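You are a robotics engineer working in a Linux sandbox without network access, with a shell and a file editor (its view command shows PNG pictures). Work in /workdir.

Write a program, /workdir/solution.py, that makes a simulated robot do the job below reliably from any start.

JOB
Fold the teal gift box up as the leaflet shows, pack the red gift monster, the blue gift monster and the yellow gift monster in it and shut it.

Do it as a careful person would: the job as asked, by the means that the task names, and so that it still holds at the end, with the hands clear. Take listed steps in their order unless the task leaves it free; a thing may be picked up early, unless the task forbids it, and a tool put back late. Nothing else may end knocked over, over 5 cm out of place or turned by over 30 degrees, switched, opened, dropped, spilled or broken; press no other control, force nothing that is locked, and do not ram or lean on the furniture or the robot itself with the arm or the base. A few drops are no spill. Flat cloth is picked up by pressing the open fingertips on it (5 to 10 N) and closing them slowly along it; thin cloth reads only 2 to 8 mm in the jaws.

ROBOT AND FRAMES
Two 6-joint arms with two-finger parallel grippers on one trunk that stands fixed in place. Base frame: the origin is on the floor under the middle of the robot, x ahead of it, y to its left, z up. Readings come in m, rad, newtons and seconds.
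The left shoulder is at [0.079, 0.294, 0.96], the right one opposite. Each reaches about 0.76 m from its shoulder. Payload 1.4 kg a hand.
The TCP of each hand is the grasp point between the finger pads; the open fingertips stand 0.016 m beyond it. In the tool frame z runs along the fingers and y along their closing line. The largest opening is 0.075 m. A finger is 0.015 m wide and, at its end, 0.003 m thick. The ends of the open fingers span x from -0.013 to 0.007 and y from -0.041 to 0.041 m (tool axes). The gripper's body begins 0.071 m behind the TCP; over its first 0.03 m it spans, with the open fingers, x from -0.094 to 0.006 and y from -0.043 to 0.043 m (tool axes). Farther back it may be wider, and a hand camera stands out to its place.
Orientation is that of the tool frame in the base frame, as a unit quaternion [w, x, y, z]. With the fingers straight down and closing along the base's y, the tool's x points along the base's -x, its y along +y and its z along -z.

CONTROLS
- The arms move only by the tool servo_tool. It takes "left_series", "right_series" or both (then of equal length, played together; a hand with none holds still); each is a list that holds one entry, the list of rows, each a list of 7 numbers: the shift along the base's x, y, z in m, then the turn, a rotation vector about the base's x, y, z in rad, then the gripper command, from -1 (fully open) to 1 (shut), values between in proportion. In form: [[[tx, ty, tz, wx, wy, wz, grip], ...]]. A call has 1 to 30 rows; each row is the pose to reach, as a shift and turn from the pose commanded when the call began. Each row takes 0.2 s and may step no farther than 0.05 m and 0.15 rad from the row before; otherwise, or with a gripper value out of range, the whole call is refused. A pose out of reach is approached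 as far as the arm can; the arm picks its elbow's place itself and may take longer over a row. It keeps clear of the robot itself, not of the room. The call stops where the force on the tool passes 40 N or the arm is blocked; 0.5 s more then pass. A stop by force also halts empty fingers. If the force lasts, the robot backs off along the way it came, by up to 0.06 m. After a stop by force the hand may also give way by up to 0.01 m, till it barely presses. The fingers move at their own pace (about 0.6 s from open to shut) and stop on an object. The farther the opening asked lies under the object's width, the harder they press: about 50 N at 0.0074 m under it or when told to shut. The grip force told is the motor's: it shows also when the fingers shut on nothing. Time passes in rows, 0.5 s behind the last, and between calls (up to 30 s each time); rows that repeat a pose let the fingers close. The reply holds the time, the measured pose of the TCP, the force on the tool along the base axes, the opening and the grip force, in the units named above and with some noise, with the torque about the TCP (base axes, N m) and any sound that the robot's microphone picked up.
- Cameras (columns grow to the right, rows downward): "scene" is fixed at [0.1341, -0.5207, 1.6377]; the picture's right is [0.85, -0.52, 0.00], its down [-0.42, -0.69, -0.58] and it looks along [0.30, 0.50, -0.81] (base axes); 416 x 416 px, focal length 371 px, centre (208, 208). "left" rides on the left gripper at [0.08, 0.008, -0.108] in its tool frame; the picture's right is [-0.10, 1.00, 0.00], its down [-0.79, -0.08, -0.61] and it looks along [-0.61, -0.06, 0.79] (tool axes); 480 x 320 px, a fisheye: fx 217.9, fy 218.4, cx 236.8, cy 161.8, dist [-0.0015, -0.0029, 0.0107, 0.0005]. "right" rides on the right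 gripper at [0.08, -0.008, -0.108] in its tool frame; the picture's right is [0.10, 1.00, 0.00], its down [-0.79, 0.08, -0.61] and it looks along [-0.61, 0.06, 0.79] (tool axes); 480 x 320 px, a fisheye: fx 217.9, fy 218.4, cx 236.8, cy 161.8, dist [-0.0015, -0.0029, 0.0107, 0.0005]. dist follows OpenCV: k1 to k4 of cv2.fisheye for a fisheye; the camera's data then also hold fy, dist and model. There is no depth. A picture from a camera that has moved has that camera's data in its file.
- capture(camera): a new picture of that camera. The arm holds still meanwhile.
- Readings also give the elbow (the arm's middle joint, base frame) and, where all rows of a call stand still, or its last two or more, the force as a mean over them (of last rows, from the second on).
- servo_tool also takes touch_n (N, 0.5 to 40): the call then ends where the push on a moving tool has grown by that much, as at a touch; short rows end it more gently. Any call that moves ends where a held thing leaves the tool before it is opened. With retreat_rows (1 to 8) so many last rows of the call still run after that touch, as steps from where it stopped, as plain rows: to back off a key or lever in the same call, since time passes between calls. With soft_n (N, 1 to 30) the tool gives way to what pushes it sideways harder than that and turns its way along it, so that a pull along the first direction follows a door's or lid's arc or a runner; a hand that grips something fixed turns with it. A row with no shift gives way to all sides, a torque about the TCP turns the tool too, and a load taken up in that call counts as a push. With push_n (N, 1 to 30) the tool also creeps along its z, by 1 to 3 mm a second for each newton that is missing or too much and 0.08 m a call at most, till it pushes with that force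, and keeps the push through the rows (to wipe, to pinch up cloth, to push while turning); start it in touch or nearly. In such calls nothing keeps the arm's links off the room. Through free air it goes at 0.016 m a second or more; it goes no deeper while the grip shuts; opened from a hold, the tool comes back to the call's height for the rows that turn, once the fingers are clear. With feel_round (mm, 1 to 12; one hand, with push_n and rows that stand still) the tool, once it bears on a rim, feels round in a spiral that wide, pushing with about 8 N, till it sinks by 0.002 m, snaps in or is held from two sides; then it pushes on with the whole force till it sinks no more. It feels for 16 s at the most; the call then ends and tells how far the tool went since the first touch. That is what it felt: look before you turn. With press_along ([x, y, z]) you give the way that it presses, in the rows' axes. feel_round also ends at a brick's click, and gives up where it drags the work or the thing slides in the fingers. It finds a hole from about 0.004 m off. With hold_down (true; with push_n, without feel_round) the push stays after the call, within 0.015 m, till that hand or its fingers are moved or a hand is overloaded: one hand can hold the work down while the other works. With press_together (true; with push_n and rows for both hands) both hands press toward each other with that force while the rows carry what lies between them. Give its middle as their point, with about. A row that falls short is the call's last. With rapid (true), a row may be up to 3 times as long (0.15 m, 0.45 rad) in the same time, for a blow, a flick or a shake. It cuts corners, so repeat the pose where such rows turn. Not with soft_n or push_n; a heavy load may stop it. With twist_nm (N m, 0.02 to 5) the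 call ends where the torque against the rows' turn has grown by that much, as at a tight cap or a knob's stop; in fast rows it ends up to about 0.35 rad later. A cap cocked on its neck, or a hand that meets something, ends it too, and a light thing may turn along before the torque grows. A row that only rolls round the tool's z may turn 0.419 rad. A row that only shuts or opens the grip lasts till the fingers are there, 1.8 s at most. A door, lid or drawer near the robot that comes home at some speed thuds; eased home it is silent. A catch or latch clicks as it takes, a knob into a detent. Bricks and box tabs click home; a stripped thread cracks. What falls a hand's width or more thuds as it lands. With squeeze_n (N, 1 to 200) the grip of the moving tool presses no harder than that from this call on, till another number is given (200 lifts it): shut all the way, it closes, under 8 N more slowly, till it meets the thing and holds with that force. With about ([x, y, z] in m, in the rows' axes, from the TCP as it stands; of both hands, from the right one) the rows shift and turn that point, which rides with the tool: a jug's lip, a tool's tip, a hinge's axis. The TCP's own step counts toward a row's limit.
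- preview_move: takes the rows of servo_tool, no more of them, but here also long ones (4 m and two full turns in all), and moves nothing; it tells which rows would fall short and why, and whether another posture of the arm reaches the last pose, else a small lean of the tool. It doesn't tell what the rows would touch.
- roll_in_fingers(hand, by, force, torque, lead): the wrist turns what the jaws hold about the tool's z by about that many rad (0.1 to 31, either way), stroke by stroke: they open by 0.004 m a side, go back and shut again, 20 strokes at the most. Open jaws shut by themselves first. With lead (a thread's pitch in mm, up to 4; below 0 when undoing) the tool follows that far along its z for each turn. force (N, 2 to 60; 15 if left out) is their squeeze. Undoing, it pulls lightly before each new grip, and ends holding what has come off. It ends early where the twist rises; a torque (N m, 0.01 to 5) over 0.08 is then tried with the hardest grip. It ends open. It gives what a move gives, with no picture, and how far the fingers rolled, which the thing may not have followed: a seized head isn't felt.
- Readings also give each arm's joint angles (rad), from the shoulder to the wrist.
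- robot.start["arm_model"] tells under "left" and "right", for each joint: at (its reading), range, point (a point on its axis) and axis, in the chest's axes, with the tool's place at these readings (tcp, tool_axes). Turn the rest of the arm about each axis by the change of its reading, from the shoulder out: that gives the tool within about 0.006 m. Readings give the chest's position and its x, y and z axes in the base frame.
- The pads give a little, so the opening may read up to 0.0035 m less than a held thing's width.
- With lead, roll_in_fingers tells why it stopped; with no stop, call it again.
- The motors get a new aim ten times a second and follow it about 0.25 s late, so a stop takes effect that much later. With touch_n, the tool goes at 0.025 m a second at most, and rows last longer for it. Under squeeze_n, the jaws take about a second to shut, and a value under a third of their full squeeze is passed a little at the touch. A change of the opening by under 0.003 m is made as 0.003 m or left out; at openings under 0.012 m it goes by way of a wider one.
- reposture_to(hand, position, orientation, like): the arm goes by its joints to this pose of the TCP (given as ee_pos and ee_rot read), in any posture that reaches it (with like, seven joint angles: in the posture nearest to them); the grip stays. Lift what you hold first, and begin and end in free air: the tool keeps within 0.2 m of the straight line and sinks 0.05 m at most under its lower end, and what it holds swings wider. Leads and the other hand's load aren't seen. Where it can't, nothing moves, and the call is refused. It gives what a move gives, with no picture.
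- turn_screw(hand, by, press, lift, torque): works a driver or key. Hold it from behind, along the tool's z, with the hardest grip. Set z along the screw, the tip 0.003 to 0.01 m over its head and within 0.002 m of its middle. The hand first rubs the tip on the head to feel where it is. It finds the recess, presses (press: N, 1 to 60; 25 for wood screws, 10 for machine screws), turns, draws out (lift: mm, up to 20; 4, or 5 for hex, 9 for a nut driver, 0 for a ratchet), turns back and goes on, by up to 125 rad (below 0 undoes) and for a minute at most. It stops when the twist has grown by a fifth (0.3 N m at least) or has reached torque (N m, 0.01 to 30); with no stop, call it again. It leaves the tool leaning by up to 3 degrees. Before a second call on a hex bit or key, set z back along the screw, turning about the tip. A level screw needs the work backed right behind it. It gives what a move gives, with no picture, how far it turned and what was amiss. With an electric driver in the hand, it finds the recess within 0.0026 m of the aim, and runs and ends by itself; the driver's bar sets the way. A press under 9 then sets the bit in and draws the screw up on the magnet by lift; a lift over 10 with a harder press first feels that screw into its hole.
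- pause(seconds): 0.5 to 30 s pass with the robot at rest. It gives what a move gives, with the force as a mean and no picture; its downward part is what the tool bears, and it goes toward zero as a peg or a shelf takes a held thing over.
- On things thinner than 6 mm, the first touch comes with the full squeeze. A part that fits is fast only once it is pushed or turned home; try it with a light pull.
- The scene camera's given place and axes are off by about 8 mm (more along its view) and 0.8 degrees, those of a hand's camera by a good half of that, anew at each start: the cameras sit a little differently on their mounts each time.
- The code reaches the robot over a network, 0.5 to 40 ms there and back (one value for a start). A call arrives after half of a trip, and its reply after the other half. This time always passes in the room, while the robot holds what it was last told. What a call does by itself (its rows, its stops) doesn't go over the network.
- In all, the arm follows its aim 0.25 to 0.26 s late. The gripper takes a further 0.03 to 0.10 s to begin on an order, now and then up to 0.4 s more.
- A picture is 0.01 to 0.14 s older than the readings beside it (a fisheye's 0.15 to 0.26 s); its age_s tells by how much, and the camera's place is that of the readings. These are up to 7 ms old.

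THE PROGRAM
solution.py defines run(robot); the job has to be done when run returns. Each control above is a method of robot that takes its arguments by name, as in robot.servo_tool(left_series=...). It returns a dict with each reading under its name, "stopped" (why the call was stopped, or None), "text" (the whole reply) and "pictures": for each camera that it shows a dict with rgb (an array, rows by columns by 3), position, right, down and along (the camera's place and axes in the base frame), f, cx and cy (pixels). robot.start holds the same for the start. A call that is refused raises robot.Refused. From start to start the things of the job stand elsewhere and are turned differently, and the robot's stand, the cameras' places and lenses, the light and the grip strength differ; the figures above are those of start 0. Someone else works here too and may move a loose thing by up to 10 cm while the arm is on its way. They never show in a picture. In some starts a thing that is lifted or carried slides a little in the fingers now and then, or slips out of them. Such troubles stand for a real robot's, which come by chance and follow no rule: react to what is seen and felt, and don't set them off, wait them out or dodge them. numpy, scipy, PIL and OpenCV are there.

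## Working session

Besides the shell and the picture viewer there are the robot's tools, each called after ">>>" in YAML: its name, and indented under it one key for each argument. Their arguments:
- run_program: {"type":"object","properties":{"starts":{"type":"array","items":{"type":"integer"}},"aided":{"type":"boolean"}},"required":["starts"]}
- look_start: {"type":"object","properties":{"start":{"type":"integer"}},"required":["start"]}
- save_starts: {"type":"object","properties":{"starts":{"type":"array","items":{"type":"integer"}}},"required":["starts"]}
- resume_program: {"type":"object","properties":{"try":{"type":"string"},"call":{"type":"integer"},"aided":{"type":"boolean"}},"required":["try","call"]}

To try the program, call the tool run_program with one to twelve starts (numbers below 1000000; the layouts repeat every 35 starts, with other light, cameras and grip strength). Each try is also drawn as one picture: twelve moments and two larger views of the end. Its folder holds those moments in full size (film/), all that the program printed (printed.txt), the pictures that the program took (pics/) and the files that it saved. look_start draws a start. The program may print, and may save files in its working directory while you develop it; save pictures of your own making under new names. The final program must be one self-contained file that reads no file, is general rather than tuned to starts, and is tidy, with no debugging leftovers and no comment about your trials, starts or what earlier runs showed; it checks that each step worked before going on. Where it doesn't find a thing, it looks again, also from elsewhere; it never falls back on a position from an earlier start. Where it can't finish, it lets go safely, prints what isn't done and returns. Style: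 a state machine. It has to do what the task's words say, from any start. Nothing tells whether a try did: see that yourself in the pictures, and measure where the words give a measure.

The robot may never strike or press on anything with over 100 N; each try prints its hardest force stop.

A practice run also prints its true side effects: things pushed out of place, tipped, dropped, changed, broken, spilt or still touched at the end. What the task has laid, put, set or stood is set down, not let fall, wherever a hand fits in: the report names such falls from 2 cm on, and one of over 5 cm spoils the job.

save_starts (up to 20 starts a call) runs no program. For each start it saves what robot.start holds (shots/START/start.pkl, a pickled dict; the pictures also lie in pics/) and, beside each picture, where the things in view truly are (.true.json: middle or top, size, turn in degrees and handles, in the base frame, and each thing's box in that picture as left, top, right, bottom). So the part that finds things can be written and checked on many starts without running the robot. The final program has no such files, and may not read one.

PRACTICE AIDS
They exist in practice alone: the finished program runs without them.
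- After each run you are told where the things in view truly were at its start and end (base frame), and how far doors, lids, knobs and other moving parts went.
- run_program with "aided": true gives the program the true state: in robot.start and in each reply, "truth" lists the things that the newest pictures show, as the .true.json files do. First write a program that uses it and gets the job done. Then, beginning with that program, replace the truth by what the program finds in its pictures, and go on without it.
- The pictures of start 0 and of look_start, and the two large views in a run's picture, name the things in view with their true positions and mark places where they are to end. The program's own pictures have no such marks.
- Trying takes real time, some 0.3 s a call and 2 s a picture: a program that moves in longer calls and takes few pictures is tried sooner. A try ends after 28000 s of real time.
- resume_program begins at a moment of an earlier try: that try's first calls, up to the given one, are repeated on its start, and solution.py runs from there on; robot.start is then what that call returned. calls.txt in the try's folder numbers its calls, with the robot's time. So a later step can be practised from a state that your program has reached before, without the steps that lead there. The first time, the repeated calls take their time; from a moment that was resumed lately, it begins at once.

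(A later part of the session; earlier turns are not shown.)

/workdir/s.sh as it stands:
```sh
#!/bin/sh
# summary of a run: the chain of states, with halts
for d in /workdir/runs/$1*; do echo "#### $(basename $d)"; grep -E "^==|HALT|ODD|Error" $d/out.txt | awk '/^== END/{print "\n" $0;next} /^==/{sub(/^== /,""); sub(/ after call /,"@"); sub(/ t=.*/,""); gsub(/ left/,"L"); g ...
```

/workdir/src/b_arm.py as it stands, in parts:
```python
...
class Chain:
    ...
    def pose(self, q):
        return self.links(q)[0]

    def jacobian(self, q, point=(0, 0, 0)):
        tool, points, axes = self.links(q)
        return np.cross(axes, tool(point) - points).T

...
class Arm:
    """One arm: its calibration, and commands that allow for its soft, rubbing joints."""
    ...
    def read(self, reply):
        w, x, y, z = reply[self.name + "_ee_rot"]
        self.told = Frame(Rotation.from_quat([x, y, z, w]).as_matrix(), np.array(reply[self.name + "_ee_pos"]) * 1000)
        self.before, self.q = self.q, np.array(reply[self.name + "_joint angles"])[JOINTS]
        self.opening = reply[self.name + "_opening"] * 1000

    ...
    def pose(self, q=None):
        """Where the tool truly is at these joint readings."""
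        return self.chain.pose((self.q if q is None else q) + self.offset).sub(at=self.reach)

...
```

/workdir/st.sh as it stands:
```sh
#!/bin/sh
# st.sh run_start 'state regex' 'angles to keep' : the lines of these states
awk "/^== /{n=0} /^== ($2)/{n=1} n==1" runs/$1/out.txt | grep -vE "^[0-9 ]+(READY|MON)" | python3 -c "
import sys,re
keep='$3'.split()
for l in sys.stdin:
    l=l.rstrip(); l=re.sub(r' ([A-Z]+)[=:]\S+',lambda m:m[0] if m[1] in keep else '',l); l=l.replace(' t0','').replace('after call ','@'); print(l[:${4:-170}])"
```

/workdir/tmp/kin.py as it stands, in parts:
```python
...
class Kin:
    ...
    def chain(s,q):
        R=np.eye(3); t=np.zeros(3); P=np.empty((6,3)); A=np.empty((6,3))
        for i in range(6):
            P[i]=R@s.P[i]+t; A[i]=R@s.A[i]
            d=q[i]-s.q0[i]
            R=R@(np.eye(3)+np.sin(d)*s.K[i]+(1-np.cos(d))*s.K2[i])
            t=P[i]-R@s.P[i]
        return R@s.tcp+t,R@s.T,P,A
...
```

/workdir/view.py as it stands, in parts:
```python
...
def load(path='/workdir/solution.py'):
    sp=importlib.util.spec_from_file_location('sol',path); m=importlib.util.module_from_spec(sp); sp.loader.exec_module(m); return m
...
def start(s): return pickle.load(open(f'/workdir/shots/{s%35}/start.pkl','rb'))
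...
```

>>> run_program:
  starts: [7,18,26,0,3,9]
  aided: true

```text
start 7: the program ran to its end; ended at 347 s after 223 calls; force stops 0; side effects: none; picture: runs/084_start7/film.png
truly, at the start (base frame, m): teal gift box middle [0.507, 0.162, 0.741], turned 2.0 degrees; gift monster middle [0.514, -0.096, 0.76], turned 177.0 degrees; teal gift box inside top [0.507, 0.163, 0.743], turned 2.0 degrees; gift monster middle [0.509, -0.177, 0.759], turned 177.0 degrees; gift monster middle [0.505, -0.257, 0.76], turned 177.0 degrees; teal gift box left front ear middle [0.397, 0.058, 0.741], turned to -0.0 degrees (shut 90.0, open 0.0); teal gift box left side middle [0.393, 0.158, 0.741], turned to 0.0 degrees (shut 90.0, open 0.0); gift tray middle [0.51, -0.176, 0.745], turned 177.0 degrees; teal gift box left back ear middle [0.39, 0.256, 0.741], turned to 0.0 degrees (shut 90.0, open 0.0); teal gift box front wall middle [0.51, 0.063, 0.741], turned to -0.0 degrees (shut 90.0, open 0.0); teal gift box wall top middle [0.511, 0.035, 0.741], turned to -0.0 degrees (shut 90.0, open 0.0); teal gift box inner wall middle [0.512, 0.008, 0.741], turned to -0.0 degrees (shut 90.0, open 0.0); teal gift box back wall middle [0.503, 0.26, 0.741], turned to -0.0 degrees (shut 90.0, open 0.0); teal gift box left lid wing middle [0.397, 0.353, 0.741], turned to 0.0 degrees (shut 90.0, open 0.0); teal gift box right front ear middle [0.624, 0.066, 0.741], turned to -0.0 degrees (shut 90.0, open 0.0); teal gift box right side middle [0.62, 0.166, 0.741], turned to 0.0 degrees (shut 90.0, open 0.0)
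truly, at the end (base frame, m): teal gift box middle [0.494, 0.125, 0.741], turned -84.0 degrees; gift monster middle [0.514, -0.096, 0.76], turned 177.0 degrees; teal gift box inside top [0.495, 0.125, 0.743], turned -84.0 degrees; gift monster middle [0.509, -0.177, 0.759], turned 177.0 degrees; gift monster middle [0.505, -0.257, 0.76], turned 177.0 degrees; teal gift box wall top middle [0.423, 0.117, 0.792], turned to 70.2 degrees (shut 90.0, open 0.0); teal gift box left side middle [0.484, 0.214, 0.766], turned to 88.4 degrees (shut 90.0, open 0.0); teal gift box right side middle [0.503, 0.036, 0.766], turned to 88.3 degrees (shut 90.0, open 0.0); teal gift box inner wall middle [0.427, 0.118, 0.769], turned to 107.0 degrees (shut 90.0, open 0.0); teal gift box front wall middle [0.42, 0.117, 0.766], turned to 89.7 degrees (shut 90.0, open 0.0); teal gift box left back ear middle [0.557, 0.194, 0.767], turned to 91.4 degrees (shut 90.0, open 0.0); teal gift box right back ear middle [0.57, 0.071, 0.767], turned to 90.9 degrees (shut 90.0, open 0.0); gift tray middle [0.51, -0.176, 0.745], turned 177.0 degrees; teal gift box back wall middle [0.592, 0.135, 0.741], turned to 0.0 degrees (shut 90.0, open 0.0); teal gift box left lid wing middle [0.677, 0.248, 0.742], turned to 0.4 degrees (shut 90.0, open 0.0); teal gift box right lid wing middle [0.699, 0.043, 0.742], turned to 1.2 degrees (shut 90.0, open 0.0)
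truly, parts that move: teal gift box left front ear turns from 90 (shut) to 0 (open) degrees: -0 at the start, -76.3 to 172 on the way, 89.6 at the end; teal gift box left side turns from 90 (shut) to 0 (open) degrees: 0 at the start, -2.9 to 160.5 on the way, 88.4 at the end; teal gift box left back ear turns from 90 (shut) to 0 (open) degrees: 0 at the start, -76.3 to 172.1 on the way, 91.4 at the end; teal gift box front wall turns from 90 (shut) to 0 (open) degrees: -0 at the start, -0 to 91.3 on the way, 89.7 at the end; teal gift box wall top turns from 90 (shut) to 0 (open) degrees: -0 at the start, -0 to 93.8 on the way, 70.2 at the end; teal gift box inner wall turns from 90 (shut) to 0 (open) degrees: -0 at the start, -0 to 110.6 on the way, 107 at the end; teal gift box back wall turns from 90 (shut) to 0 (open) degrees: -0 at the start, -1.8 to 3.2 on the way, 0 at the end; teal gift box left lid wing turns from 90 (shut) to 0 (open) degrees: 0 at the start, 0 to 0.5 on the way, 0.4 at the end

start 18: the program ran to its end; ended at 240 s after 163 calls; force stops 0; side effects: none; picture: runs/084_start18/film.png
truly, at the start (base frame, m): teal gift box middle [0.415, 0.254, 0.741], turned -105.0 degrees; gift monster middle [0.424, -0.103, 0.76], turned -51.0 degrees; teal gift box inside top [0.416, 0.253, 0.743], turned -105.0 degrees; gift monster middle [0.487, -0.052, 0.759], turned -51.0 degrees; gift monster middle [0.549, -0.002, 0.76], turned -51.0 degrees; teal gift box front wall middle [0.319, 0.279, 0.741], turned to -0.0 degrees (shut 90.0, open 0.0); teal gift box right front ear middle [0.289, 0.17, 0.741], turned to -0.0 degrees (shut 90.0, open 0.0); teal gift box wall top middle [0.292, 0.286, 0.741], turned to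 -0.0 degrees (shut 90.0, open 0.0); teal gift box inner wall middle [0.266, 0.293, 0.741], turned to 0.0 degrees (shut 90.0, open 0.0); teal gift box right side middle [0.385, 0.144, 0.741], turned to 0.0 degrees (shut 90.0, open 0.0); teal gift box left front ear middle [0.347, 0.389, 0.741], turned to -0.0 degrees (shut 90.0, open 0.0); teal gift box left side middle [0.444, 0.363, 0.741], turned to 0.0 degrees (shut 90.0, open 0.0); teal gift box back wall middle [0.51, 0.228, 0.741], turned to -0.0 degrees (shut 90.0, open 0.0); teal gift box right back ear middle [0.48, 0.119, 0.741], turned to 0.0 degrees (shut 90.0, open 0.0); teal gift box left back ear middle [0.539, 0.338, 0.741], turned to 0.0 degrees (shut 90.0, open 0.0); orange jumper middle [0.613, -0.337, 0.769], its own corners (two of the hem, then the upper outer ends) [[0.719, -0.344, 0.744], [0.515, -0.407, 0.743], [0.559, -0.348, 0.743], [0.61, -0.286, 0.743]], the middle of its top edge [0.644, -0.391, 0.741], 17% lying open
truly, at the end (base frame, m): teal gift box middle [0.415, 0.253, 0.741], turned -83.0 degrees; gift monster middle [0.424, -0.103, 0.76], turned -51.0 degrees; teal gift box inside top [0.416, 0.254, 0.743], turned -83.0 degrees; gift monster middle [0.487, -0.052, 0.759], turned -51.0 degrees; gift monster middle [0.549, -0.002, 0.76], turned -51.0 degrees; teal gift box right front ear middle [0.334, 0.134, 0.763], turned to -34.6 degrees (shut 90.0, open 0.0); teal gift box right side middle [0.426, 0.162, 0.766], turned to 81.8 degrees (shut 90.0, open 0.0); teal gift box left front ear middle [0.338, 0.306, 0.768], turned to 92.1 degrees (shut 90.0, open 0.0); teal gift box left side middle [0.404, 0.343, 0.766], turned to 86.2 degrees (shut 90.0, open 0.0); teal gift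 box right back ear middle [0.521, 0.158, 0.764], turned to -34.6 degrees (shut 90.0, open 0.0); teal gift box front wall middle [0.317, 0.241, 0.742], turned to 0.1 degrees (shut 90.0, open 0.0); teal gift box wall top middle [0.289, 0.238, 0.742], turned to -0.1 degrees (shut 90.0, open 0.0); teal gift box left back ear middle [0.496, 0.368, 0.765], turned to -28.6 degrees (shut 90.0, open 0.0); teal gift box inner wall middle [0.262, 0.234, 0.742], turned to 0.1 degrees (shut 90.0, open 0.0); gift tray middle [0.486, -0.053, 0.745], turned -51.0 degrees; teal gift box back wall middle [0.513, 0.265, 0.741], turned to 0.0 degrees (shut 90.0, open 0.0)
truly, parts that move: teal gift box front wall turns from 90 (shut) to 0 (open) degrees: -0 at the start, -0 to 2 on the way, 0.1 at the end; teal gift box right front ear turns from 90 (shut) to 0 (open) degrees: -0 at the start, -72.2 to 0.2 on the way, -34.6 at the end; teal gift box wall top turns from 90 (shut) to 0 (open) degrees: -0 at the start, -0.1 to -0 on the way, -0.1 at the end; teal gift box inner wall turns from 90 (shut) to 0 (open) degrees: 0 at the start, 0 to 0.1 on the way, 0.1 at the end; teal gift box right side turns from 90 (shut) to 0 (open) degrees: 0 at the start, -0.1 to 159.2 on the way, 81.8 at the end; teal gift box left front ear turns from 90 (shut) to 0 (open) degrees: -0 at the start, -78.2 to 172 on the way, 92.1 at the end; teal gift box left side turns from 90 (shut) to 0 (open) degrees: 0 at the start, -0.6 to 161.1 on the way, 86.2 at the end; teal gift box back wall turns from 90 (shut) to 0 (open) degrees: -0 at the start, -1.8 to 2.9 on the way, 0 at the end

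start 26: the program ran to its end; ended at 331 s after 212 calls; force stops 0; side effects: none; picture: runs/084_start26/film.png
truly, at the start (base frame, m): teal gift box middle [0.387, 0.177, 0.741], turned 72.0 degrees; gift monster middle [0.319, -0.275, 0.76], turned 27.0 degrees; teal gift box inside top [0.386, 0.177, 0.743], turned 72.0 degrees; gift monster middle [0.283, -0.203, 0.759], turned 27.0 degrees; gift monster middle [0.246, -0.132, 0.76], turned 27.0 degrees; teal gift box left back ear middle [0.258, 0.1, 0.741], turned to 0.0 degrees (shut 90.0, open 0.0); teal gift box left side middle [0.351, 0.069, 0.741], turned to 0.0 degrees (shut 90.0, open 0.0); gift tray middle [0.283, -0.204, 0.745], turned 27.0 degrees; teal gift box left lid wing middle [0.169, 0.141, 0.741], turned to 0.0 degrees (shut 90.0, open 0.0); teal gift box back wall middle [0.294, 0.208, 0.741], turned to -0.0 degrees (shut 90.0, open 0.0); teal gift box left front ear middle [0.446, 0.037, 0.741], turned to -0.0 degrees (shut 90.0, open 0.0); teal gift box lid middle [0.205, 0.238, 0.741], turned to -0.0 degrees (shut 90.0, open 0.0); teal gift box front wall middle [0.481, 0.145, 0.741], turned to -0.0 degrees (shut 90.0, open 0.0); teal gift box wall top middle [0.507, 0.137, 0.741], turned to -0.0 degrees (shut 90.0, open 0.0); teal gift box lid flap middle [0.121, 0.266, 0.741], turned to -0.0 degrees (shut 90.0, open 0.0); teal gift box right back ear middle [0.33, 0.315, 0.741], turned to 0.0 degrees (shut 90.0, open 0.0)
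truly, at the end (base frame, m): teal gift box middle [0.384, 0.137, 0.741], turned -90.0 degrees; gift monster middle [0.318, -0.276, 0.76], turned 27.0 degrees; teal gift box inside top [0.385, 0.137, 0.743], turned -90.0 degrees; gift monster middle [0.282, -0.204, 0.759], turned 27.0 degrees; gift monster middle [0.245, -0.133, 0.76], turned 27.0 degrees; teal gift box right front ear middle [0.284, 0.047, 0.766], turned to 0.3 degrees (shut 90.0, open 0.0); teal gift box left front ear middle [0.314, 0.198, 0.768], turned to 93.2 degrees (shut 90.0, open 0.0); teal gift box left side middle [0.383, 0.228, 0.766], turned to 85.0 degrees (shut 90.0, open 0.0); teal gift box right side middle [0.384, 0.047, 0.766], turned to 89.4 degrees (shut 90.0, open 0.0); teal gift box front wall middle [0.285, 0.136, 0.741], turned to 0.0 degrees (shut 90.0, open 0.0); teal gift box wall top middle [0.257, 0.136, 0.742], turned to 0.1 degrees (shut 90.0, open 0.0); teal gift box inner wall middle [0.229, 0.136, 0.742], turned to 1.4 degrees (shut 90.0, open 0.0); teal gift box left back ear middle [0.453, 0.2, 0.768], turned to 92.1 degrees (shut 90.0, open 0.0); teal gift box right back ear middle [0.476, 0.03, 0.766], turned to -39.4 degrees (shut 90.0, open 0.0); gift tray middle [0.282, -0.205, 0.745], turned 27.0 degrees; teal gift box back wall middle [0.482, 0.137, 0.742], turned to 0.0 degrees (shut 90.0, open 0.0)
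truly, parts that move: teal gift box left back ear turns from 90 (shut) to 0 (open) degrees: 0 at the start, -76.4 to 172.1 on the way, 92.1 at the end; teal gift box left side turns from 90 (shut) to 0 (open) degrees: 0 at the start, -2.8 to 160.6 on the way, 85 at the end; teal gift box left lid wing turns from 90 (shut) to 0 (open) degrees: 0 at the start, -0.1 to 0.5 on the way, 0.5 at the end; teal gift box back wall turns from 90 (shut) to 0 (open) degrees: -0 at the start, -1.7 to 3.1 on the way, 0 at the end; teal gift box left front ear turns from 90 (shut) to 0 (open) degrees: -0 at the start, -76.5 to 172 on the way, 93.2 at the end; teal gift box lid turns from 90 (shut) to 0 (open) degrees: -0 at the start, -0.1 to -0 on the way, -0 at the end; teal gift box front wall turns from 90 (shut) to 0 (open) degrees: -0 at the start, -1.1 to 0.6 on the way, 0 at the end; teal gift box wall top turns from 90 (shut) to 0 (open) degrees: -0 at the start, -0.1 to 1.2 on the way, 0.1 at the end

start 0: the program ran to its end; ended at 454 s after 271 calls; force stops 0; side effects: none; picture: runs/084_start0/film.png
truly, at the start (base frame, m): teal gift box middle [0.521, 0.232, 0.741], turned -28.0 degrees; gift monster middle [0.586, -0.062, 0.76], turned 111.0 degrees; teal gift box inside top [0.522, 0.233, 0.743], turned -28.0 degrees; gift monster middle [0.51, -0.091, 0.759], turned 111.0 degrees; gift monster middle [0.436, -0.12, 0.76], turned 111.0 degrees; teal gift box left front ear middle [0.374, 0.197, 0.741], turned to -0.0 degrees (shut 90.0, open 0.0); teal gift box left side middle [0.421, 0.285, 0.741], turned to 0.0 degrees (shut 90.0, open 0.0); teal gift box front wall middle [0.474, 0.145, 0.741], turned to -0.0 degrees (shut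 90.0, open 0.0); teal gift box wall top middle [0.461, 0.12, 0.741], turned to -0.0 degrees (shut 90.0, open 0.0); teal gift box inner wall middle [0.448, 0.096, 0.741], turned to -0.0 degrees (shut 90.0, open 0.0); teal gift box left back ear middle [0.467, 0.372, 0.741], turned to 0.0 degrees (shut 90.0, open 0.0); teal gift box back wall middle [0.567, 0.319, 0.741], turned to -0.0 degrees (shut 90.0, open 0.0); teal gift box right front ear middle [0.574, 0.09, 0.741], turned to -0.0 degrees (shut 90.0, open 0.0); teal gift box right side middle [0.621, 0.178, 0.741], turned to 0.0 degrees (shut 90.0, open 0.0); teal gift box left lid wing middle [0.522, 0.453, 0.741], turned to 0.0 degrees (shut 90.0, open 0.0); teal gift box right back ear middle [0.667, 0.265, 0.741], turned to 0.0 degrees (shut 90.0, open 0.0)
truly, at the end (base frame, m): teal gift box middle [0.493, 0.15, 0.742], turned -92.0 degrees; gift monster middle [0.586, -0.062, 0.76], turned 111.0 degrees; teal gift box inside top [0.494, 0.15, 0.743], turned -92.0 degrees; gift monster middle [0.51, -0.091, 0.759], turned 111.0 degrees; gift monster middle [0.436, -0.12, 0.76], turned 111.0 degrees; teal gift box right front ear middle [0.42, 0.09, 0.769], turned to 90.2 degrees (shut 90.0, open 0.0); teal gift box left front ear middle [0.425, 0.211, 0.765], turned to 92.0 degrees (shut 90.0, open 0.0); teal gift box left side middle [0.496, 0.238, 0.766], turned to 91.2 degrees (shut 90.0, open 0.0); teal gift box right side middle [0.489, 0.058, 0.766], turned to 84.5 degrees (shut 90.0, open 0.0); teal gift box inner wall middle [0.344, 0.155, 0.77], turned to 0.9 degrees (shut 90.0, open 0.0); teal gift box wall top middle [0.369, 0.154, 0.76], turned to 0.5 degrees (shut 90.0, open 0.0); teal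 gift box front wall middle [0.396, 0.153, 0.75], turned to 20.6 degrees (shut 90.0, open 0.0); gift tray middle [0.511, -0.091, 0.745], turned 111.0 degrees; teal gift box left back ear middle [0.564, 0.208, 0.765], turned to 93.5 degrees (shut 90.0, open 0.0); teal gift box right back ear middle [0.56, 0.083, 0.769], turned to 91.3 degrees (shut 90.0, open 0.0); teal gift box back wall middle [0.591, 0.146, 0.742], turned to -0.0 degrees (shut 90.0, open 0.0)
truly, parts that move: teal gift box left front ear turns from 90 (shut) to 0 (open) degrees: -0 at the start, -78.7 to 172 on the way, 92 at the end; teal gift box left side turns from 90 (shut) to 0 (open) degrees: 0 at the start, -2.8 to 161.1 on the way, 91.2 at the end; teal gift box front wall turns from 90 (shut) to 0 (open) degrees: -0 at the start, -0.5 to 46.8 on the way, 20.6 at the end; teal gift box wall top turns from 90 (shut) to 0 (open) degrees: -0 at the start, -0 to 0.6 on the way, 0.5 at the end; teal gift box inner wall turns from 90 (shut) to 0 (open) degrees: -0 at the start, -0 to 1.4 on the way, 0.9 at the end; teal gift box left back ear turns from 90 (shut) to 0 (open) degrees: 0 at the start, -78.7 to 172 on the way, 93.5 at the end; teal gift box back wall turns from 90 (shut) to 0 (open) degrees: -0 at the start, -1.8 to 3.3 on the way, -0 at the end; teal gift box right front ear turns from 90 (shut) to 0 (open) degrees: -0 at the start, -73.1 to 172 on the way, 90.2 at the end

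start 3: the program ran to its end; ended at 582 s after 366 calls; force stops 0; side effects: none; picture: runs/084_start3/film.png
truly, at the start (base frame, m): teal gift box middle [0.519, 0.165, 0.741], turned 4.0 degrees; gift monster middle [0.462, -0.144, 0.76], turned -133.0 degrees; teal gift box inside top [0.519, 0.167, 0.743], turned 4.0 degrees; gift monster middle [0.52, -0.2, 0.759], turned -133.0 degrees; gift monster middle [0.579, -0.254, 0.76], turned -133.0 degrees; teal gift box left side middle [0.405, 0.157, 0.741], turned to 0.0 degrees (shut 90.0, open 0.0); teal gift box left back ear middle [0.398, 0.255, 0.741], turned to 0.0 degrees (shut 90.0, open 0.0); teal gift box left front ear middle [0.413, 0.057, 0.741], turned to -0.0 degrees (shut 90.0, open 0.0); teal gift box left lid wing middle [0.402, 0.353, 0.741], turned to 0.0 degrees (shut 90.0, open 0.0); teal gift box back wall middle [0.512, 0.264, 0.741], turned to -0.0 degrees (shut 90.0, open 0.0); teal gift box front wall middle [0.526, 0.067, 0.741], turned to -0.0 degrees (shut 90.0, open 0.0); teal gift box wall top middle [0.528, 0.039, 0.741], turned to -0.0 degrees (shut 90.0, open 0.0); teal gift box inner wall middle [0.53, 0.012, 0.741], turned to -0.0 degrees (shut 90.0, open 0.0); teal gift box lid middle [0.505, 0.357, 0.741], turned to 0.0 degrees (shut 90.0, open 0.0); teal gift box right side middle [0.632, 0.174, 0.741], turned to 0.0 degrees (shut 90.0, open 0.0); teal gift box right back ear middle [0.625, 0.272, 0.741], turned to 0.0 degrees (shut 90.0, open 0.0)
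truly, at the end (base frame, m): teal gift box wall top middle [0.401, -0.026, 0.791], turned to 84.5 degrees (shut 90.0, open 0.0); teal gift box front wall middle [0.4, -0.029, 0.766], turned to 89.4 degrees (shut 90.0, open 0.0); teal gift box back wall middle [0.425, 0.118, 0.766], turned to 87.5 degrees (shut 90.0, open 0.0); teal gift box inner wall middle [0.401, -0.022, 0.767], turned to 94.7 degrees (shut 90.0, open 0.0); teal gift box lid flap middle [0.402, -0.018, 0.767], turned to 85.7 degrees (shut 90.0, open 0.0); teal gift box lid middle [0.414, 0.051, 0.789], turned to 94.0 degrees (shut 90.0, open 0.0); teal gift box left lid wing middle [0.332, 0.062, 0.77], turned to 95.8 degrees (shut 90.0, open 0.0); teal gift box left side middle [0.325, 0.059, 0.766], turned to 91.3 degrees (shut 90.0, open 0.0); teal gift box right side middle [0.5, 0.029, 0.766], turned to 91.2 degrees (shut 90.0, open 0.0); gift tray middle [0.52, -0.199, 0.745], turned -133.0 degrees
truly, parts that move: teal gift box left side turns from 90 (shut) to 0 (open) degrees: 0 at the start, 0 to 160.5 on the way, 91.3 at the end; teal gift box left back ear turns from 90 (shut) to 0 (open) degrees: 0 at the start, -75.8 to 172.1 on the way, 89.5 at the end; teal gift box left front ear turns from 90 (shut) to 0 (open) degrees: -0 at the start, -75.9 to 172 on the way, 89.6 at the end; teal gift box left lid wing turns from 90 (shut) to 0 (open) degrees: 0 at the start, 0 to 172 on the way, 95.8 at the end; teal gift box back wall turns from 90 (shut) to 0 (open) degrees: -0 at the start, -1.9 to 90.5 on the way, 87.5 at the end; teal gift box front wall turns from 90 (shut) to 0 (open) degrees: -0 at the start, -0.1 to 90.8 on the way, 89.4 at the end; teal gift box wall top turns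 from 90 (shut) to 0 (open) degrees: -0 at the start, -0.2 to 98.4 on the way, 84.5 at the end; teal gift box inner wall turns from 90 (shut) to 0 (open) degrees: -0 at the start, -0 to 109.1 on the way, 94.7 at the end

start 9: the program ran to its end; ended at 600 s after 367 calls; force stops 0; side effects: none; picture: runs/084_start9/film.png
truly, at the start (base frame, m): teal gift box middle [0.388, 0.173, 0.741], turned -97.0 degrees; gift monster middle [0.296, -0.203, 0.76], turned 25.0 degrees; teal gift box inside top [0.39, 0.173, 0.743], turned -97.0 degrees; gift monster middle [0.261, -0.129, 0.759], turned 25.0 degrees; gift monster middle [0.226, -0.057, 0.76], turned 25.0 degrees; gift tray middle [0.261, -0.13, 0.745], turned 25.0 degrees; teal gift box front wall middle [0.29, 0.185, 0.741], turned to -0.0 degrees (shut 90.0, open 0.0); teal gift box right front ear middle [0.275, 0.072, 0.741], turned to -0.0 degrees (shut 90.0, open 0.0); teal gift box wall top middle [0.262, 0.188, 0.741], turned to -0.0 degrees (shut 90.0, open 0.0); teal gift box inner wall middle [0.235, 0.191, 0.741], turned to 0.0 degrees (shut 90.0, open 0.0); teal gift box right side middle [0.375, 0.06, 0.741], turned to 0.0 degrees (shut 90.0, open 0.0); teal gift box left front ear middle [0.302, 0.298, 0.741], turned to -0.0 degrees (shut 90.0, open 0.0); teal gift box right back ear middle [0.472, 0.049, 0.741], turned to 0.0 degrees (shut 90.0, open 0.0); teal gift box left side middle [0.402, 0.286, 0.741], turned to 0.0 degrees (shut 90.0, open 0.0); teal gift box back wall middle [0.486, 0.161, 0.741], turned to -0.0 degrees (shut 90.0, open 0.0); teal gift box left back ear middle [0.499, 0.274, 0.741], turned to 0.0 degrees (shut 90.0, open 0.0)
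truly, at the end (base frame, m): teal gift box middle [0.418, 0.059, 0.741], turned -9.0 degrees; gift monster middle [0.385, 0.096, 0.759], turned 164.0 degrees; teal gift box inside top [0.418, 0.061, 0.743], turned -9.0 degrees; gift monster middle [0.463, 0.093, 0.758], turned -19.0 degrees; gift monster middle [0.226, -0.057, 0.76], turned 25.0 degrees; teal gift box lid flap middle [0.454, 0.296, 0.849], turned to 60.7 degrees (shut 90.0, open 0.0); teal gift box left lid wing middle [0.362, 0.242, 0.815], turned to 94.3 degrees (shut 90.0, open 0.0); teal gift box wall top middle [0.407, -0.011, 0.791], turned to 83.1 degrees (shut 90.0, open 0.0); teal gift box lid middle [0.445, 0.236, 0.797], turned to -0.3 degrees (shut 90.0, open 0.0); teal gift box front wall middle [0.407, -0.015, 0.766], turned to 89.5 degrees (shut 90.0, open 0.0); teal gift box inner wall middle [0.408, -0.008, 0.767], turned to 96.0 degrees (shut 90.0, open 0.0); teal gift box right lid wing middle [0.526, 0.217, 0.814], turned to 95.2 degrees (shut 90.0, open 0.0); teal gift box left back ear middle [0.368, 0.138, 0.765], turned to 90.5 degrees (shut 90.0, open 0.0); teal gift box left side middle [0.33, 0.072, 0.766], turned to 91.2 degrees (shut 90.0, open 0.0); teal gift box back wall middle [0.432, 0.154, 0.753], turned to 28.0 degrees (shut 90.0, open 0.0); teal gift box right side middle [0.505, 0.046, 0.766], turned to 91.5 degrees (shut 90.0, open 0.0)
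truly, parts that move: teal gift box front wall turns from 90 (shut) to 0 (open) degrees: -0 at the start, -0.7 to 91.3 on the way, 89.5 at the end; teal gift box right front ear turns from 90 (shut) to 0 (open) degrees: -0 at the start, -75.8 to 172.1 on the way, 89.6 at the end; teal gift box wall top turns from 90 (shut) to 0 (open) degrees: -0 at the start, -0.1 to 98 on the way, 83.1 at the end; teal gift box inner wall turns from 90 (shut) to 0 (open) degrees: 0 at the start, 0 to 111.4 on the way, 96 at the end; teal gift box right side turns from 90 (shut) to 0 (open) degrees: 0 at the start, -0.1 to 160.4 on the way, 91.5 at the end; teal gift box left front ear turns from 90 (shut) to 0 (open) degrees: -0 at the start, -76 to 172 on the way, 89.6 at the end; teal gift box right back ear turns from 90 (shut) to 0 (open) degrees: 0 at the start, -75.7 to 172 on the way, 91.8 at the end; teal gift box left side turns from 90 (shut) to 0 (open) degrees: 0 at the start, 0 to 160.5 on the way, 91.2 at the end
```

```bash
cd /workdir; ./s.sh 084 1200 | sed -E 's/survey@0 .*raise_sides/.. raise_sides/'
```

```text
#### 084_start0
.. raise_sides@49 press_sideL@72 press_sideR@87 fold_earLf@101 fold_earLf@117 fold_earLb@129 fold_earRf@142 fold_earRb@156 drag@169 tip_forward@179 front_wall@188 [ODD 192 stopped in row 9 (right hand): the arm was blocked (hand on something outside); th] [HALT 192 the move was cut short (stopped in row 9 (right hand): the arm was blocked (hand ] front_wall@200 [ODD 204 stopped in row 9 (right hand): the arm was blocked (hand on something outside); th] [HALT 204 the move was cut short (stopped in row 9 (right hand): the arm was blocked (hand ] drag@212 drag@221 tip_forward@231 front_wall@240 [ODD 244 stopped in row 9 (right hand): the arm was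 blocked (hand on something outside); th] [HALT 244 the move was cut short (stopped in row 9 (right hand): the arm was blocked (hand ] drag@252 tip_forward@262 front_wall@271 
== END ('front_wall',) after call 271 t=454.0 real=904 cpu=64 box [493 150 742] -92 t0 FW=21 LS=91 LFE=92 LBE=94 RS=84 RFE=90 RBE=91
#### 084_start18
.. raise_sides@52 press_sideL@75 press_sideR@88 fold_earLf@103 fold_earLb@115 [ODD 119 stopped in row 9 (right hand): the arm was blocked (hand on something outside); th] [HALT 119 the move was cut short (stopped in row 9 (right hand): the arm was blocked (hand ] fold_earLb@131 [ODD 135 stopped in row 9 (right hand): the arm was blocked (hand on something outside); th] [HALT 135 the move was cut short (stopped in row 9 (right hand): the arm was blocked (hand ] fold_earLb@147 [ODD 151 stopped in row 9 (right hand): the arm was blocked (hand on something outside); th] [HALT 151 the move was cut short (stopped in row 9 (right hand): the arm was blocked (hand ] fold_earLb@163 
== END ('fold_ear', 'left', 'back') after call 163 t=239.5 real=482 cpu=45 box [415 253 741] -83 t0 LS=86 LFE=92 LBE=-29 RS=82 RFE=-35 RBE=-35
#### 084_start26
.. raise_sides@88 press_sideL@111 press_sideR@124 fold_earLf@138 fold_earLb@150 fold_earRf@162 fold_earRf@179 fold_earRf@195 fold_earRf@212 
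== END ('fold_ear', 'right', 'front') after call 212 t=330.9 real=674 cpu=46 box [384 137 741] -90 t0 LS=85 LFE=93 LBE=92 RS=89 RBE=-39
#### 084_start3
.. raise_sides@49 press_sideL@72 press_sideR@86 fold_earLf@99 fold_earLf@115 fold_earLb@129 fold_earRf@143 fold_earRb@157 drag@170 tip_forward@179 front_wall@188 [ODD 204 {'heard': 'click, click'}] drag@208 raise_wingL@217 press_wingL@229 raise_wingR@240 press_wingR@252 drag@263 back_wall@273 lid_flap@282 pack red@291 pack blue@310 pack yellow@329 shut@348 
== END ('done',) after call 366 t=582.2 real=1164 cpu=33 box [413  44 741] -10 t0 FW=89 WT=84 IW=95 BW=88 LID=94 LF=86 LS=91 LFE=90? LBE=90 LLW=96 RS=91 RFE=90? RBE=90? RLW=95?
#### 084_start7
.. raise_sides@49 press_sideL@72 press_sideR@86 fold_earLf@99 fold_earLb@113 fold_earRf@125 fold_earRb@137 drag@150 tip_forward@159 front_wall@168 seat@190 seat@201 seat@212 seat@223 
== END ('seat',) after call 223 t=346.6 real=715 cpu=29 box [494 125 741] -84 t0 FW=90 WT=70 IW=107 LS=88 LFE=90 LBE=91 RS=88 RFE=90 RBE=91
#### 084_start9
.. raise_sides@34 press_sideL@57 press_sideR@70 fold_earLf@83 fold_earLb@95 fold_earRf@107 fold_earRf@125 fold_earRb@142 drag@155 tip_forward@164 front_wall@173 [ODD 188 {'heard': 'click, click'}] drag@192 raise_wingL@201 press_wingL@213 raise_wingR@224 press_wingR@236 drag@247 back_wall@256 [ODD 261 {'left hand out of reach, approached as far as the arm can': 'row 15 (row 15: join] [HALT 261 the move was cut short (left hand out of reach, approached as far as the arm can)] drag@269 lid_flap@278 pack red@287 pack blue@306 pack yellow@325 [ODD 331 {'right hand out of reach, approached as far as the arm can': "row 1 (row 1: the a] [HALT 331 the move was cut short (right hand out of reach, approached as far as the arm can] pack yellow@339 [ODD 345 {'right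 hand out of reach, approached as far as the arm can': "row 2 (row 2: the a] [HALT 345 the move was cut short (right hand out of reach, approached as far as the arm can] pack yellow@353 [ODD 359 {'right hand out of reach, approached as far as the arm can': "row 2 (row 2: the a] [HALT 359 the move was cut short (right hand out of reach, approached as far as the arm can] pack yellow@367 
== END ('pack', 'yellow') after call 367 t=600.1 real=1204 cpu=79 box [418  59 741] -9 t0 FW=90 WT=83 IW=96 BW=28 LF=61 LS=91 LFE=90 LBE=90 LLW=94 RS=92? RFE=90? RBE=92? RLW=95
```

```bash
cd /workdir && ./st.sh 084_start26 "fold_ear right front" "RS RFE" 130 | grep -v LOOK | sed -E 's/box \[[^]]*\] //' ; for s in 0 3; do ./st.sh 084_start$s "fold_ear left front" "LS LFE" 130 | grep -v LOOK| sed -E 's/box \[[^]]*\] //'; done;  ./st.sh 084_start9 "fold_ear right front" "RS RFE" 130 | grep -v LOOK| sed -E 's/box \[[^]]*\] //'
```

```text
== fold_ear right front @162 t=266.5
167 beside: R tip(155 -116 20) err(-4 1 5) F(0 0 1) g29.6 | -92 RS=86 RFE=-40
168 begun: R tip(110 -127 19) err(7 -6 1) F(-2 2 1) g55.2 | -92 RS=101 RFE=13
169 swept: R tip(117 -99 22) err(17 -26 -3) F(-2 5 1) g56.0 | -92 RS=100 RFE=13
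170 insisted: R tip(117 -99 22) err(17 -25 -3) F(-2 6 0) g56.0 | -92 RS=100 RFE=13
171 insisted: R tip(119 -96 22) err(18 -23 -4) F(-2 6 -1) g56.0 | -92 RS=100 RFE=13
172 insisted: R tip(119 -93 22) err(19 -20 -3) F(-3 6 -2) g56.0 | -92 RS=99 RFE=13
173 insisted: R tip(118 -91 22) err(18 -18 -3) F(-3 7 -2) g56.0 | -92 RS=100 RFE=13
174 pinched: R tip(99 -58 21) err(7 -2 -3) F(-1 0 -1) g2.6 | -92 RS=92
== fold_ear right front @179 t=288.5
183 beside: R tip(135 -123 13) err(4 -5 -3) F(-0 1 2) g30.0 | -92 RS=89 RFE=-9
184 begun: R tip(109 -128 18) err(6 -8 0) F(-1 3 2) g56.0 | -92 RS=94 RFE=26
185 swept: R tip(117 -109 21) err(17 -35 -4) F(-2 7 2) g56.8 | -92 RS=95 RFE=25
186 insisted: R tip(120 -104 21) err(19 -30 -4) F(-2 6 -2) g56.8 | -92 RS=95 RFE=25
187 insisted: R tip(120 -102 21) err(20 -28 -4) F(-2 6 -3) g56.8 | -92 RS=95 RFE=25
188 insisted: R tip(119 -102 22) err(19 -28 -3) F(-2 7 -3) g56.8 | -91 RS=95 RFE=25
189 insisted: R tip(120 -101 21) err(20 -28 -4) F(-2 8 -2) g56.6 | -91 RS=95 RFE=25
190 pinched: R tip(99 -61 20) err(7 -5 -4) F(-1 0 1) g2.4 | -91 RS=93 RFE=5
== fold_ear right front @195 t=309.1
200 beside: R tip(118 -115 18) err(-3 3 2) F(-0 0 -0) g30.0 | -91 RS=89 RFE=2
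201 begun: R tip(104 -126 19) err(1 -6 1) F(-1 3 2) g56.0 | -91 RS=94 RFE=30
202 swept: R tip(115 -101 22) err(15 -29 -2) F(-2 6 -1) g56.8 | -91 RS=94 RFE=31
203 insisted: R tip(114 -100 22) err(14 -28 -1) F(-2 6 -1) g56.8 | -91 RS=94 RFE=31
204 insisted: R tip(114 -99 22) err(15 -27 -1) F(-2 7 -1) g56.8 | -91 RS=94 RFE=31
205 insisted: R tip(115 -98 22) err(15 -27 -2) F(-1 7 0) g56.8 | -90 RS=94 RFE=31
206 insisted: R tip(115 -96 22) err(16 -24 -2) F(-2 8 1) g56.8 | -90 RS=94 RFE=31
207 pinched: R tip(99 -61 21) err(7 -4 -3) F(-1 1 0) g1.6 | -89 RS=91 RFE=5
== fold_ear right front @212 t=330.9
== fold_ear left front @101 t=152.0
105 beside: L tip(-157 -121 14) err(-1 -4 -2) F(-0 0 1) g30.0 | -77 LS=90 LFE=-41
106 begun: L tip(-109 -127 15) err(-6 -10 -1) F(2 2 -4) g55.7 | -77 LS=95 LFE=20
107 swept: L tip(-113 -115 22) err(-13 -42 -3) F(2 6 -0) g56.4 | -77 LS=95 LFE=21
108 insisted: L tip(-114 -114 22) err(-13 -41 -2) F(2 7 -2) g56.4 | -77 LS=95 LFE=22
109 insisted: L tip(-114 -111 22) err(-14 -38 -2) F(2 7 -3) g56.4 | -78 LS=95 LFE=22
110 insisted: L tip(-114 -110 22) err(-14 -37 -2) F(2 7 -3) g56.3 | -78 LS=95 LFE=22
111 insisted: L tip(-114 -104 22) err(-13 -32 -2) F(3 8 -4) g56.3 | -79 LS=96 LFE=22
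112 pinched: L tip(-98 -64 23) err(-7 -7 -1) F(2 1 -3) g1.9 | -80 LS=92 LFE=5
== fold_ear left front @117 t=173.1
121 beside: L tip(-121 -120 13) err(-2 -3 -3) F(-0 -0 1) g29.5 | -76 LS=90
122 begun: L tip(-99 -117 16) err(3 -1 0) F(-0 1 1) g56.1 | -76 LS=93 LFE=40
123 swept: L tip(-94 -66 28) err(6 4 3) F(-1 1 1) g56.6 | -76 LS=92 LFE=128
124 pinched: L tip(-94 -55 33) err(-3 1 8) F(2 1 -7) g5.6 | -76 LS=82 LFE=172
== fold_ear left front @99 t=150.1
103 beside: L tip(-157 -122 15) err(1 -5 0) F(-0 0 0) g29.5 | -95 LS=86 LFE=-36
104 begun: L tip(-108 -133 13) err(-5 -15 -3) F(2 3 0) g55.5 | -95 LS=94 LFE=26
105 swept: L tip(-115 -104 22) err(-14 -32 -2) F(3 5 -2) g56.8 | -97 LS=94 LFE=33
106 insisted: L tip(-115 -103 23) err(-14 -31 -2) F(4 5 -3) g56.8 | -97 LS=94 LFE=33
107 insisted: L tip(-115 -103 23) err(-14 -30 -2) F(4 6 -3) g56.8 | -97 LS=94 LFE=33
108 insisted: L tip(-115 -102 23) err(-14 -30 -1) F(4 7 -3) g56.5 | -97 LS=94 LFE=34
109 insisted: L tip(-115 -101 23) err(-14 -29 -2) F(4 8 -3) g56.5 | -97 LS=94 LFE=34
110 pinched: L tip(-101 -66 23) err(-10 -9 -1) F(2 1 -2) g2.0 | -98 LS=94 LFE=6
== fold_ear left front @115 t=171.7
121 beside: L tip(-125 -123 12) err(-0 -5 -3) F(0 0 -1) g30.0 | -98 LS=87 LFE=5
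122 begun: L tip(-99 -116 16) err(4 1 0) F(-0 1 -1) g56.0 | -98 LS=91 LFE=49
123 swept: L tip(-100 -62 25) err(-1 8 0) F(0 1 -2) g57.3 | -98 LS=87 LFE=142
124 pinched: L tip(-95 -56 25) err(-4 1 0) F(1 0 -0) g6.0 | -98 LS=81 LFE=172
== fold_ear right front @107 t=153.4
113 beside: R tip(162 -119 15) err(1 -1 -1) F(1 0 2) g30.0 | -99 RS=85 RFE=-36
114 begun: R tip(110 -126 17) err(7 -6 0) F(-1 2 1) g55.7 | -99 RS=98 RFE=14
115 swept: R tip(115 -99 20) err(15 -27 -3) F(-2 6 -3) g57.2 | -99 RS=99 RFE=14
116 insisted: R tip(115 -96 20) err(15 -24 -3) F(-2 6 -1) g57.2 | -99 RS=99 RFE=14
117 insisted: R tip(115 -93 21) err(16 -22 -3) F(-2 6 -2) g57.2 | -99 RS=99 RFE=14
118 insisted: R tip(116 -89 20) err(17 -18 -4) F(-2 6 -1) g57.2 | -99 RS=100 RFE=14
119 insisted: R tip(116 -89 20) err(16 -17 -4) F(-2 7 -1) g57.2 | -99 RS=100 RFE=14
120 pinched: R tip(100 -57 19) err(8 -1 -5) F(-0 -0 1) g2.1 | -99 RS=88
== fold_ear right front @125 t=176.8
130 beside: R tip(131 -118 17) err(-1 0 2) F(1 0 2) g29.6 | -99 RS=85 RFE=-8
131 begun: R tip(103 -119 21) err(1 1 4) F(-1 1 0) g56.4 | -99 RS=93 RFE=32
132 swept: R tip(96 -74 28) err(-2 -4 4) F(-1 3 -2) g56.2 | -99 RS=92 RFE=117
133 insisted: R tip(97 -74 28) err(-2 -3 4) F(-0 3 -2) g56.4 | -99 RS=92 RFE=117
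134 insisted: R tip(96 -73 29) err(-2 -3 5) F(-0 3 -2) g56.4 | -99 RS=92 RFE=118
135 insisted: R tip(97 -72 28) err(-2 -2 4) F(-0 4 -1) g56.2 | -99 RS=92 RFE=119
136 insisted: R tip(97 -47 29) err(-2 23 5) F(-0 1 -0) g56.4 | -99 RS=84 RFE=148
137 pinched: R tip(93 -47 26) err(1 9 2) F(-1 -1 0) g7.0 | -100 RS=80 RFE=172
```

```bash
cd /workdir && ./st.sh 084_start7 "front_wall|seat" "FW WT IW" 170 | sed -E 's/box \[[^]]*\] //' | sed -n '8,22p'; for s in 3 9; do ./st.sh 084_start$s "front_wall" "FW WT IW" 170 | sed -E 's/box \[[^]]*\] //' | sed -n '9,13p'; done; python3 - <<'E'
import pickle,numpy as np,solution as S
st=pickle.load(open('shots/0/start.pkl','rb')); a=S.Arm('right',st)
for r,ns in (('084_start0',(192,204,244)),('084_start18',(119,135)),('084_start7',(172,)),('084_start18',(107,))):
    log={e['n']:e for e in pickle.load(open(f'runs/{r}/log.pkl','rb'))}
    for n in ns:
        e=log[n]; A=e['arms']['right']; a.read(e['r']); g=A['goal']; load=a.chain.jacobian(g,(0,0,16)).T@A['push']/S.STIFFNESS
        print(r,n,(a.chain.pose(g).p).round(),(a.chain.jacobian(g)@load).round(),np.degrees(load).round(),np.degrees(g).round(),str(e['r']['stopped'])[:0])
for r,ns in (('084_start9',(261,331,345)),):
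    log={e['n']:e for e in pickle.load(open(f'runs/{r}/log.pkl','rb'))}
    for n in ns: print(n,[v for k,v in log[n]['r'].items() if ' hand' in k], log[n]['r']['right_ee_pos'],np.degrees(log[n]['r']['left_joint angles']).round())
print(np.degrees(a.chain.low).round(),np.degrees(a.chain.high).round())
E
```

```text
178 over: L tip(-24 -73 17) err(1 0 -7) F(-1 -3 0) g44.7 | -84 FW=89 WT=94 IW=64
179 pinched 3: L tip(-26 -68 10) err(1 2 5) F(0 0 -2) g8.7 | -84 FW=90 WT=70 IW=111
182 above: R tip(67 -72 59) err(2 -1 -4) F(-1 1 -1) g0.0 | -84 FW=90 WT=70 IW=110
184 press 9: L tip(-25 -69 10) err(2 2 5) F(0 0 -1) g10.7 R tip(68 -74 50) err(3 -2 -3) F(-2 1 -10) g0.0 | -84 FW=90 WT=70 IW=109
185 press 14: L tip(-26 -68 10) err(1 2 5) F(0 0 -1) g11.9 R tip(68 -74 48) err(3 -3 -4) F(-1 1 -15) g0.0 | -84 FW=90 WT=70 IW=108
186 press 18: L tip(-25 -70 9) err(2 1 4) F(0 0 -1) g14.8 R tip(69 -76 46) err(4 -5 -7) F(-1 1 -19) g0.0 | -84 FW=90 WT=70 IW=108
190 LOOK [-10.1  -0.4   0.3] 80333 103 WT:80/70 IW:97/108 | -84 FW=90 WT=70 IW=108
== seat @190 t=306.9
195 press 5: L tip(-21 -76 56) err(-1 -6 2) F(0 1 -5) g0.0 | -84 FW=90 WT=70 IW=108
196 press 10: L tip(-21 -76 55) err(-0 -6 1) F(-0 1 -9) g0.0 | -84 FW=90 WT=70 IW=108
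197 press 16: L tip(-22 -77 53) err(-2 -7 -1) F(-0 1 -15) g0.0 | -84 FW=90 WT=70 IW=108
201 LOOK [-10.5  -0.5   0.1] 79895 96 WT:80/70 IW:97/108 | -84 FW=90 WT=70 IW=108
== seat @201 t=320.1
206 press 5: L tip(-22 -75 56) err(-1 -5 2) F(1 1 -5) g0.0 | -84 FW=90 WT=70 IW=108
207 press 10: L tip(-21 -75 55) err(-1 -5 1) F(0 1 -10) g0.0 | -84 FW=90 WT=70 IW=107
199 pinched 3: L tip(-24 -67 11) err(3 3 6) F(0 -0 -2) g8.8 | -85 FW=90 WT=71 IW=109
202 above: R tip(65 -69 61) err(-0 2 -3) F(-1 0 -1) g0.0 | -85 t1 FW=90 WT=72 IW=108
   ODD 204 {'heard': 'click, click'}
204 press 9: L tip(-25 -68 11) err(2 2 6) F(0 -0 -2) g10.7 R tip(68 -71 53) err(3 -0 -0) F(-2 0 -11) g0.0 | -85 FW=90 WT=84 IW=96
208 LOOK [-6.1  7.2  1.8] 82578 0 | -85 FW=89 WT=84 IW=95?
184 pinched 3: L tip(-25 -67 9) err(2 3 3) F(1 2 -8) g8.4 | -91 FW=90 WT=69 IW=111
186 above: R tip(66 -68 62) err(1 3 -2) F(-2 -0 -2) g0.0 | -91 FW=90 WT=69 IW=111
   ODD 188 {'heard': 'click, click'}
188 press 9: L tip(-25 -68 9) err(2 3 3) F(1 2 -7) g11.6 R tip(69 -68 52) err(4 2 -1) F(-4 0 -12) g0.0 | -91 FW=90 WT=84 IW=95
192 LOOK [-2.6  1.4  0.9] 82802 3 | -91 FW=89 WT=84 IW=95
084_start0 192 [531. 129. 750.] [-47. -47. -97.] [ 0.  5.  3.  9.  2. -1.] [39. 75. 44. 21. 81. 17.] 
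084_start0 204 [534. 133. 750.] [-47. -47. -98.] [ 0.  5.  3.  9.  2. -1.] [39. 78. 39. 24. 81. 17.] 
084_start0 244 [537. 122. 750.] [-47. -46. -96.] [ 0.  5.  3.  9.  2. -1.] [38. 76. 42. 23. 79. 15.] 
084_start18 119 [412. 224. 761.] [-31. -54. -98.] [ 0.  5.  3.  9.  4. -2.] [50. 72. 51. 20. 77. 55.] 
084_start18 135 [410. 225. 761.] [-31. -55. -98.] [ 0.  5.  3.  9.  4. -2.] [50. 72. 51. 20. 77. 55.] 
084_start7 172 [520. 114. 769.] [-39. -42. -90.] [ 0.  5.  3.  8.  4. -1.] [35. 71. 49. 22. 65.  4.] 
084_start18 107 [409. 217. 761.] [-31. -55. -97.] [ 0.  5.  3.  9.  4. -2.] [49. 70. 56. 17. 78. 56.] 
261 ['row 15 (row 15: joint 4 at its end (1 is at the shoulder); short by 0.007 m and 0.035 rad)'] [0.3289, -0.2796, 0.9547] [ -5.  43.   0. 141. -88.  26.  81.]
331 ["row 1 (row 1: the arm would meet the robot's body; short by 0.003 m and 0.0 rad)"] [0.2191, -0.0731, 0.8176] [-14.  16.   0. 109.  56.  48. -12.]
345 ["row 2 (row 2: the arm would meet the robot's body; short by 0.019 m and 0.0 rad)"] [0.2242, -0.0714, 0.8119] [-14.  16.   0. 109.  56.  48. -12.]
[-148.  -88.   23.  -88.    2. -118.] [173. 118. 175.  88. 178. 118.]
```

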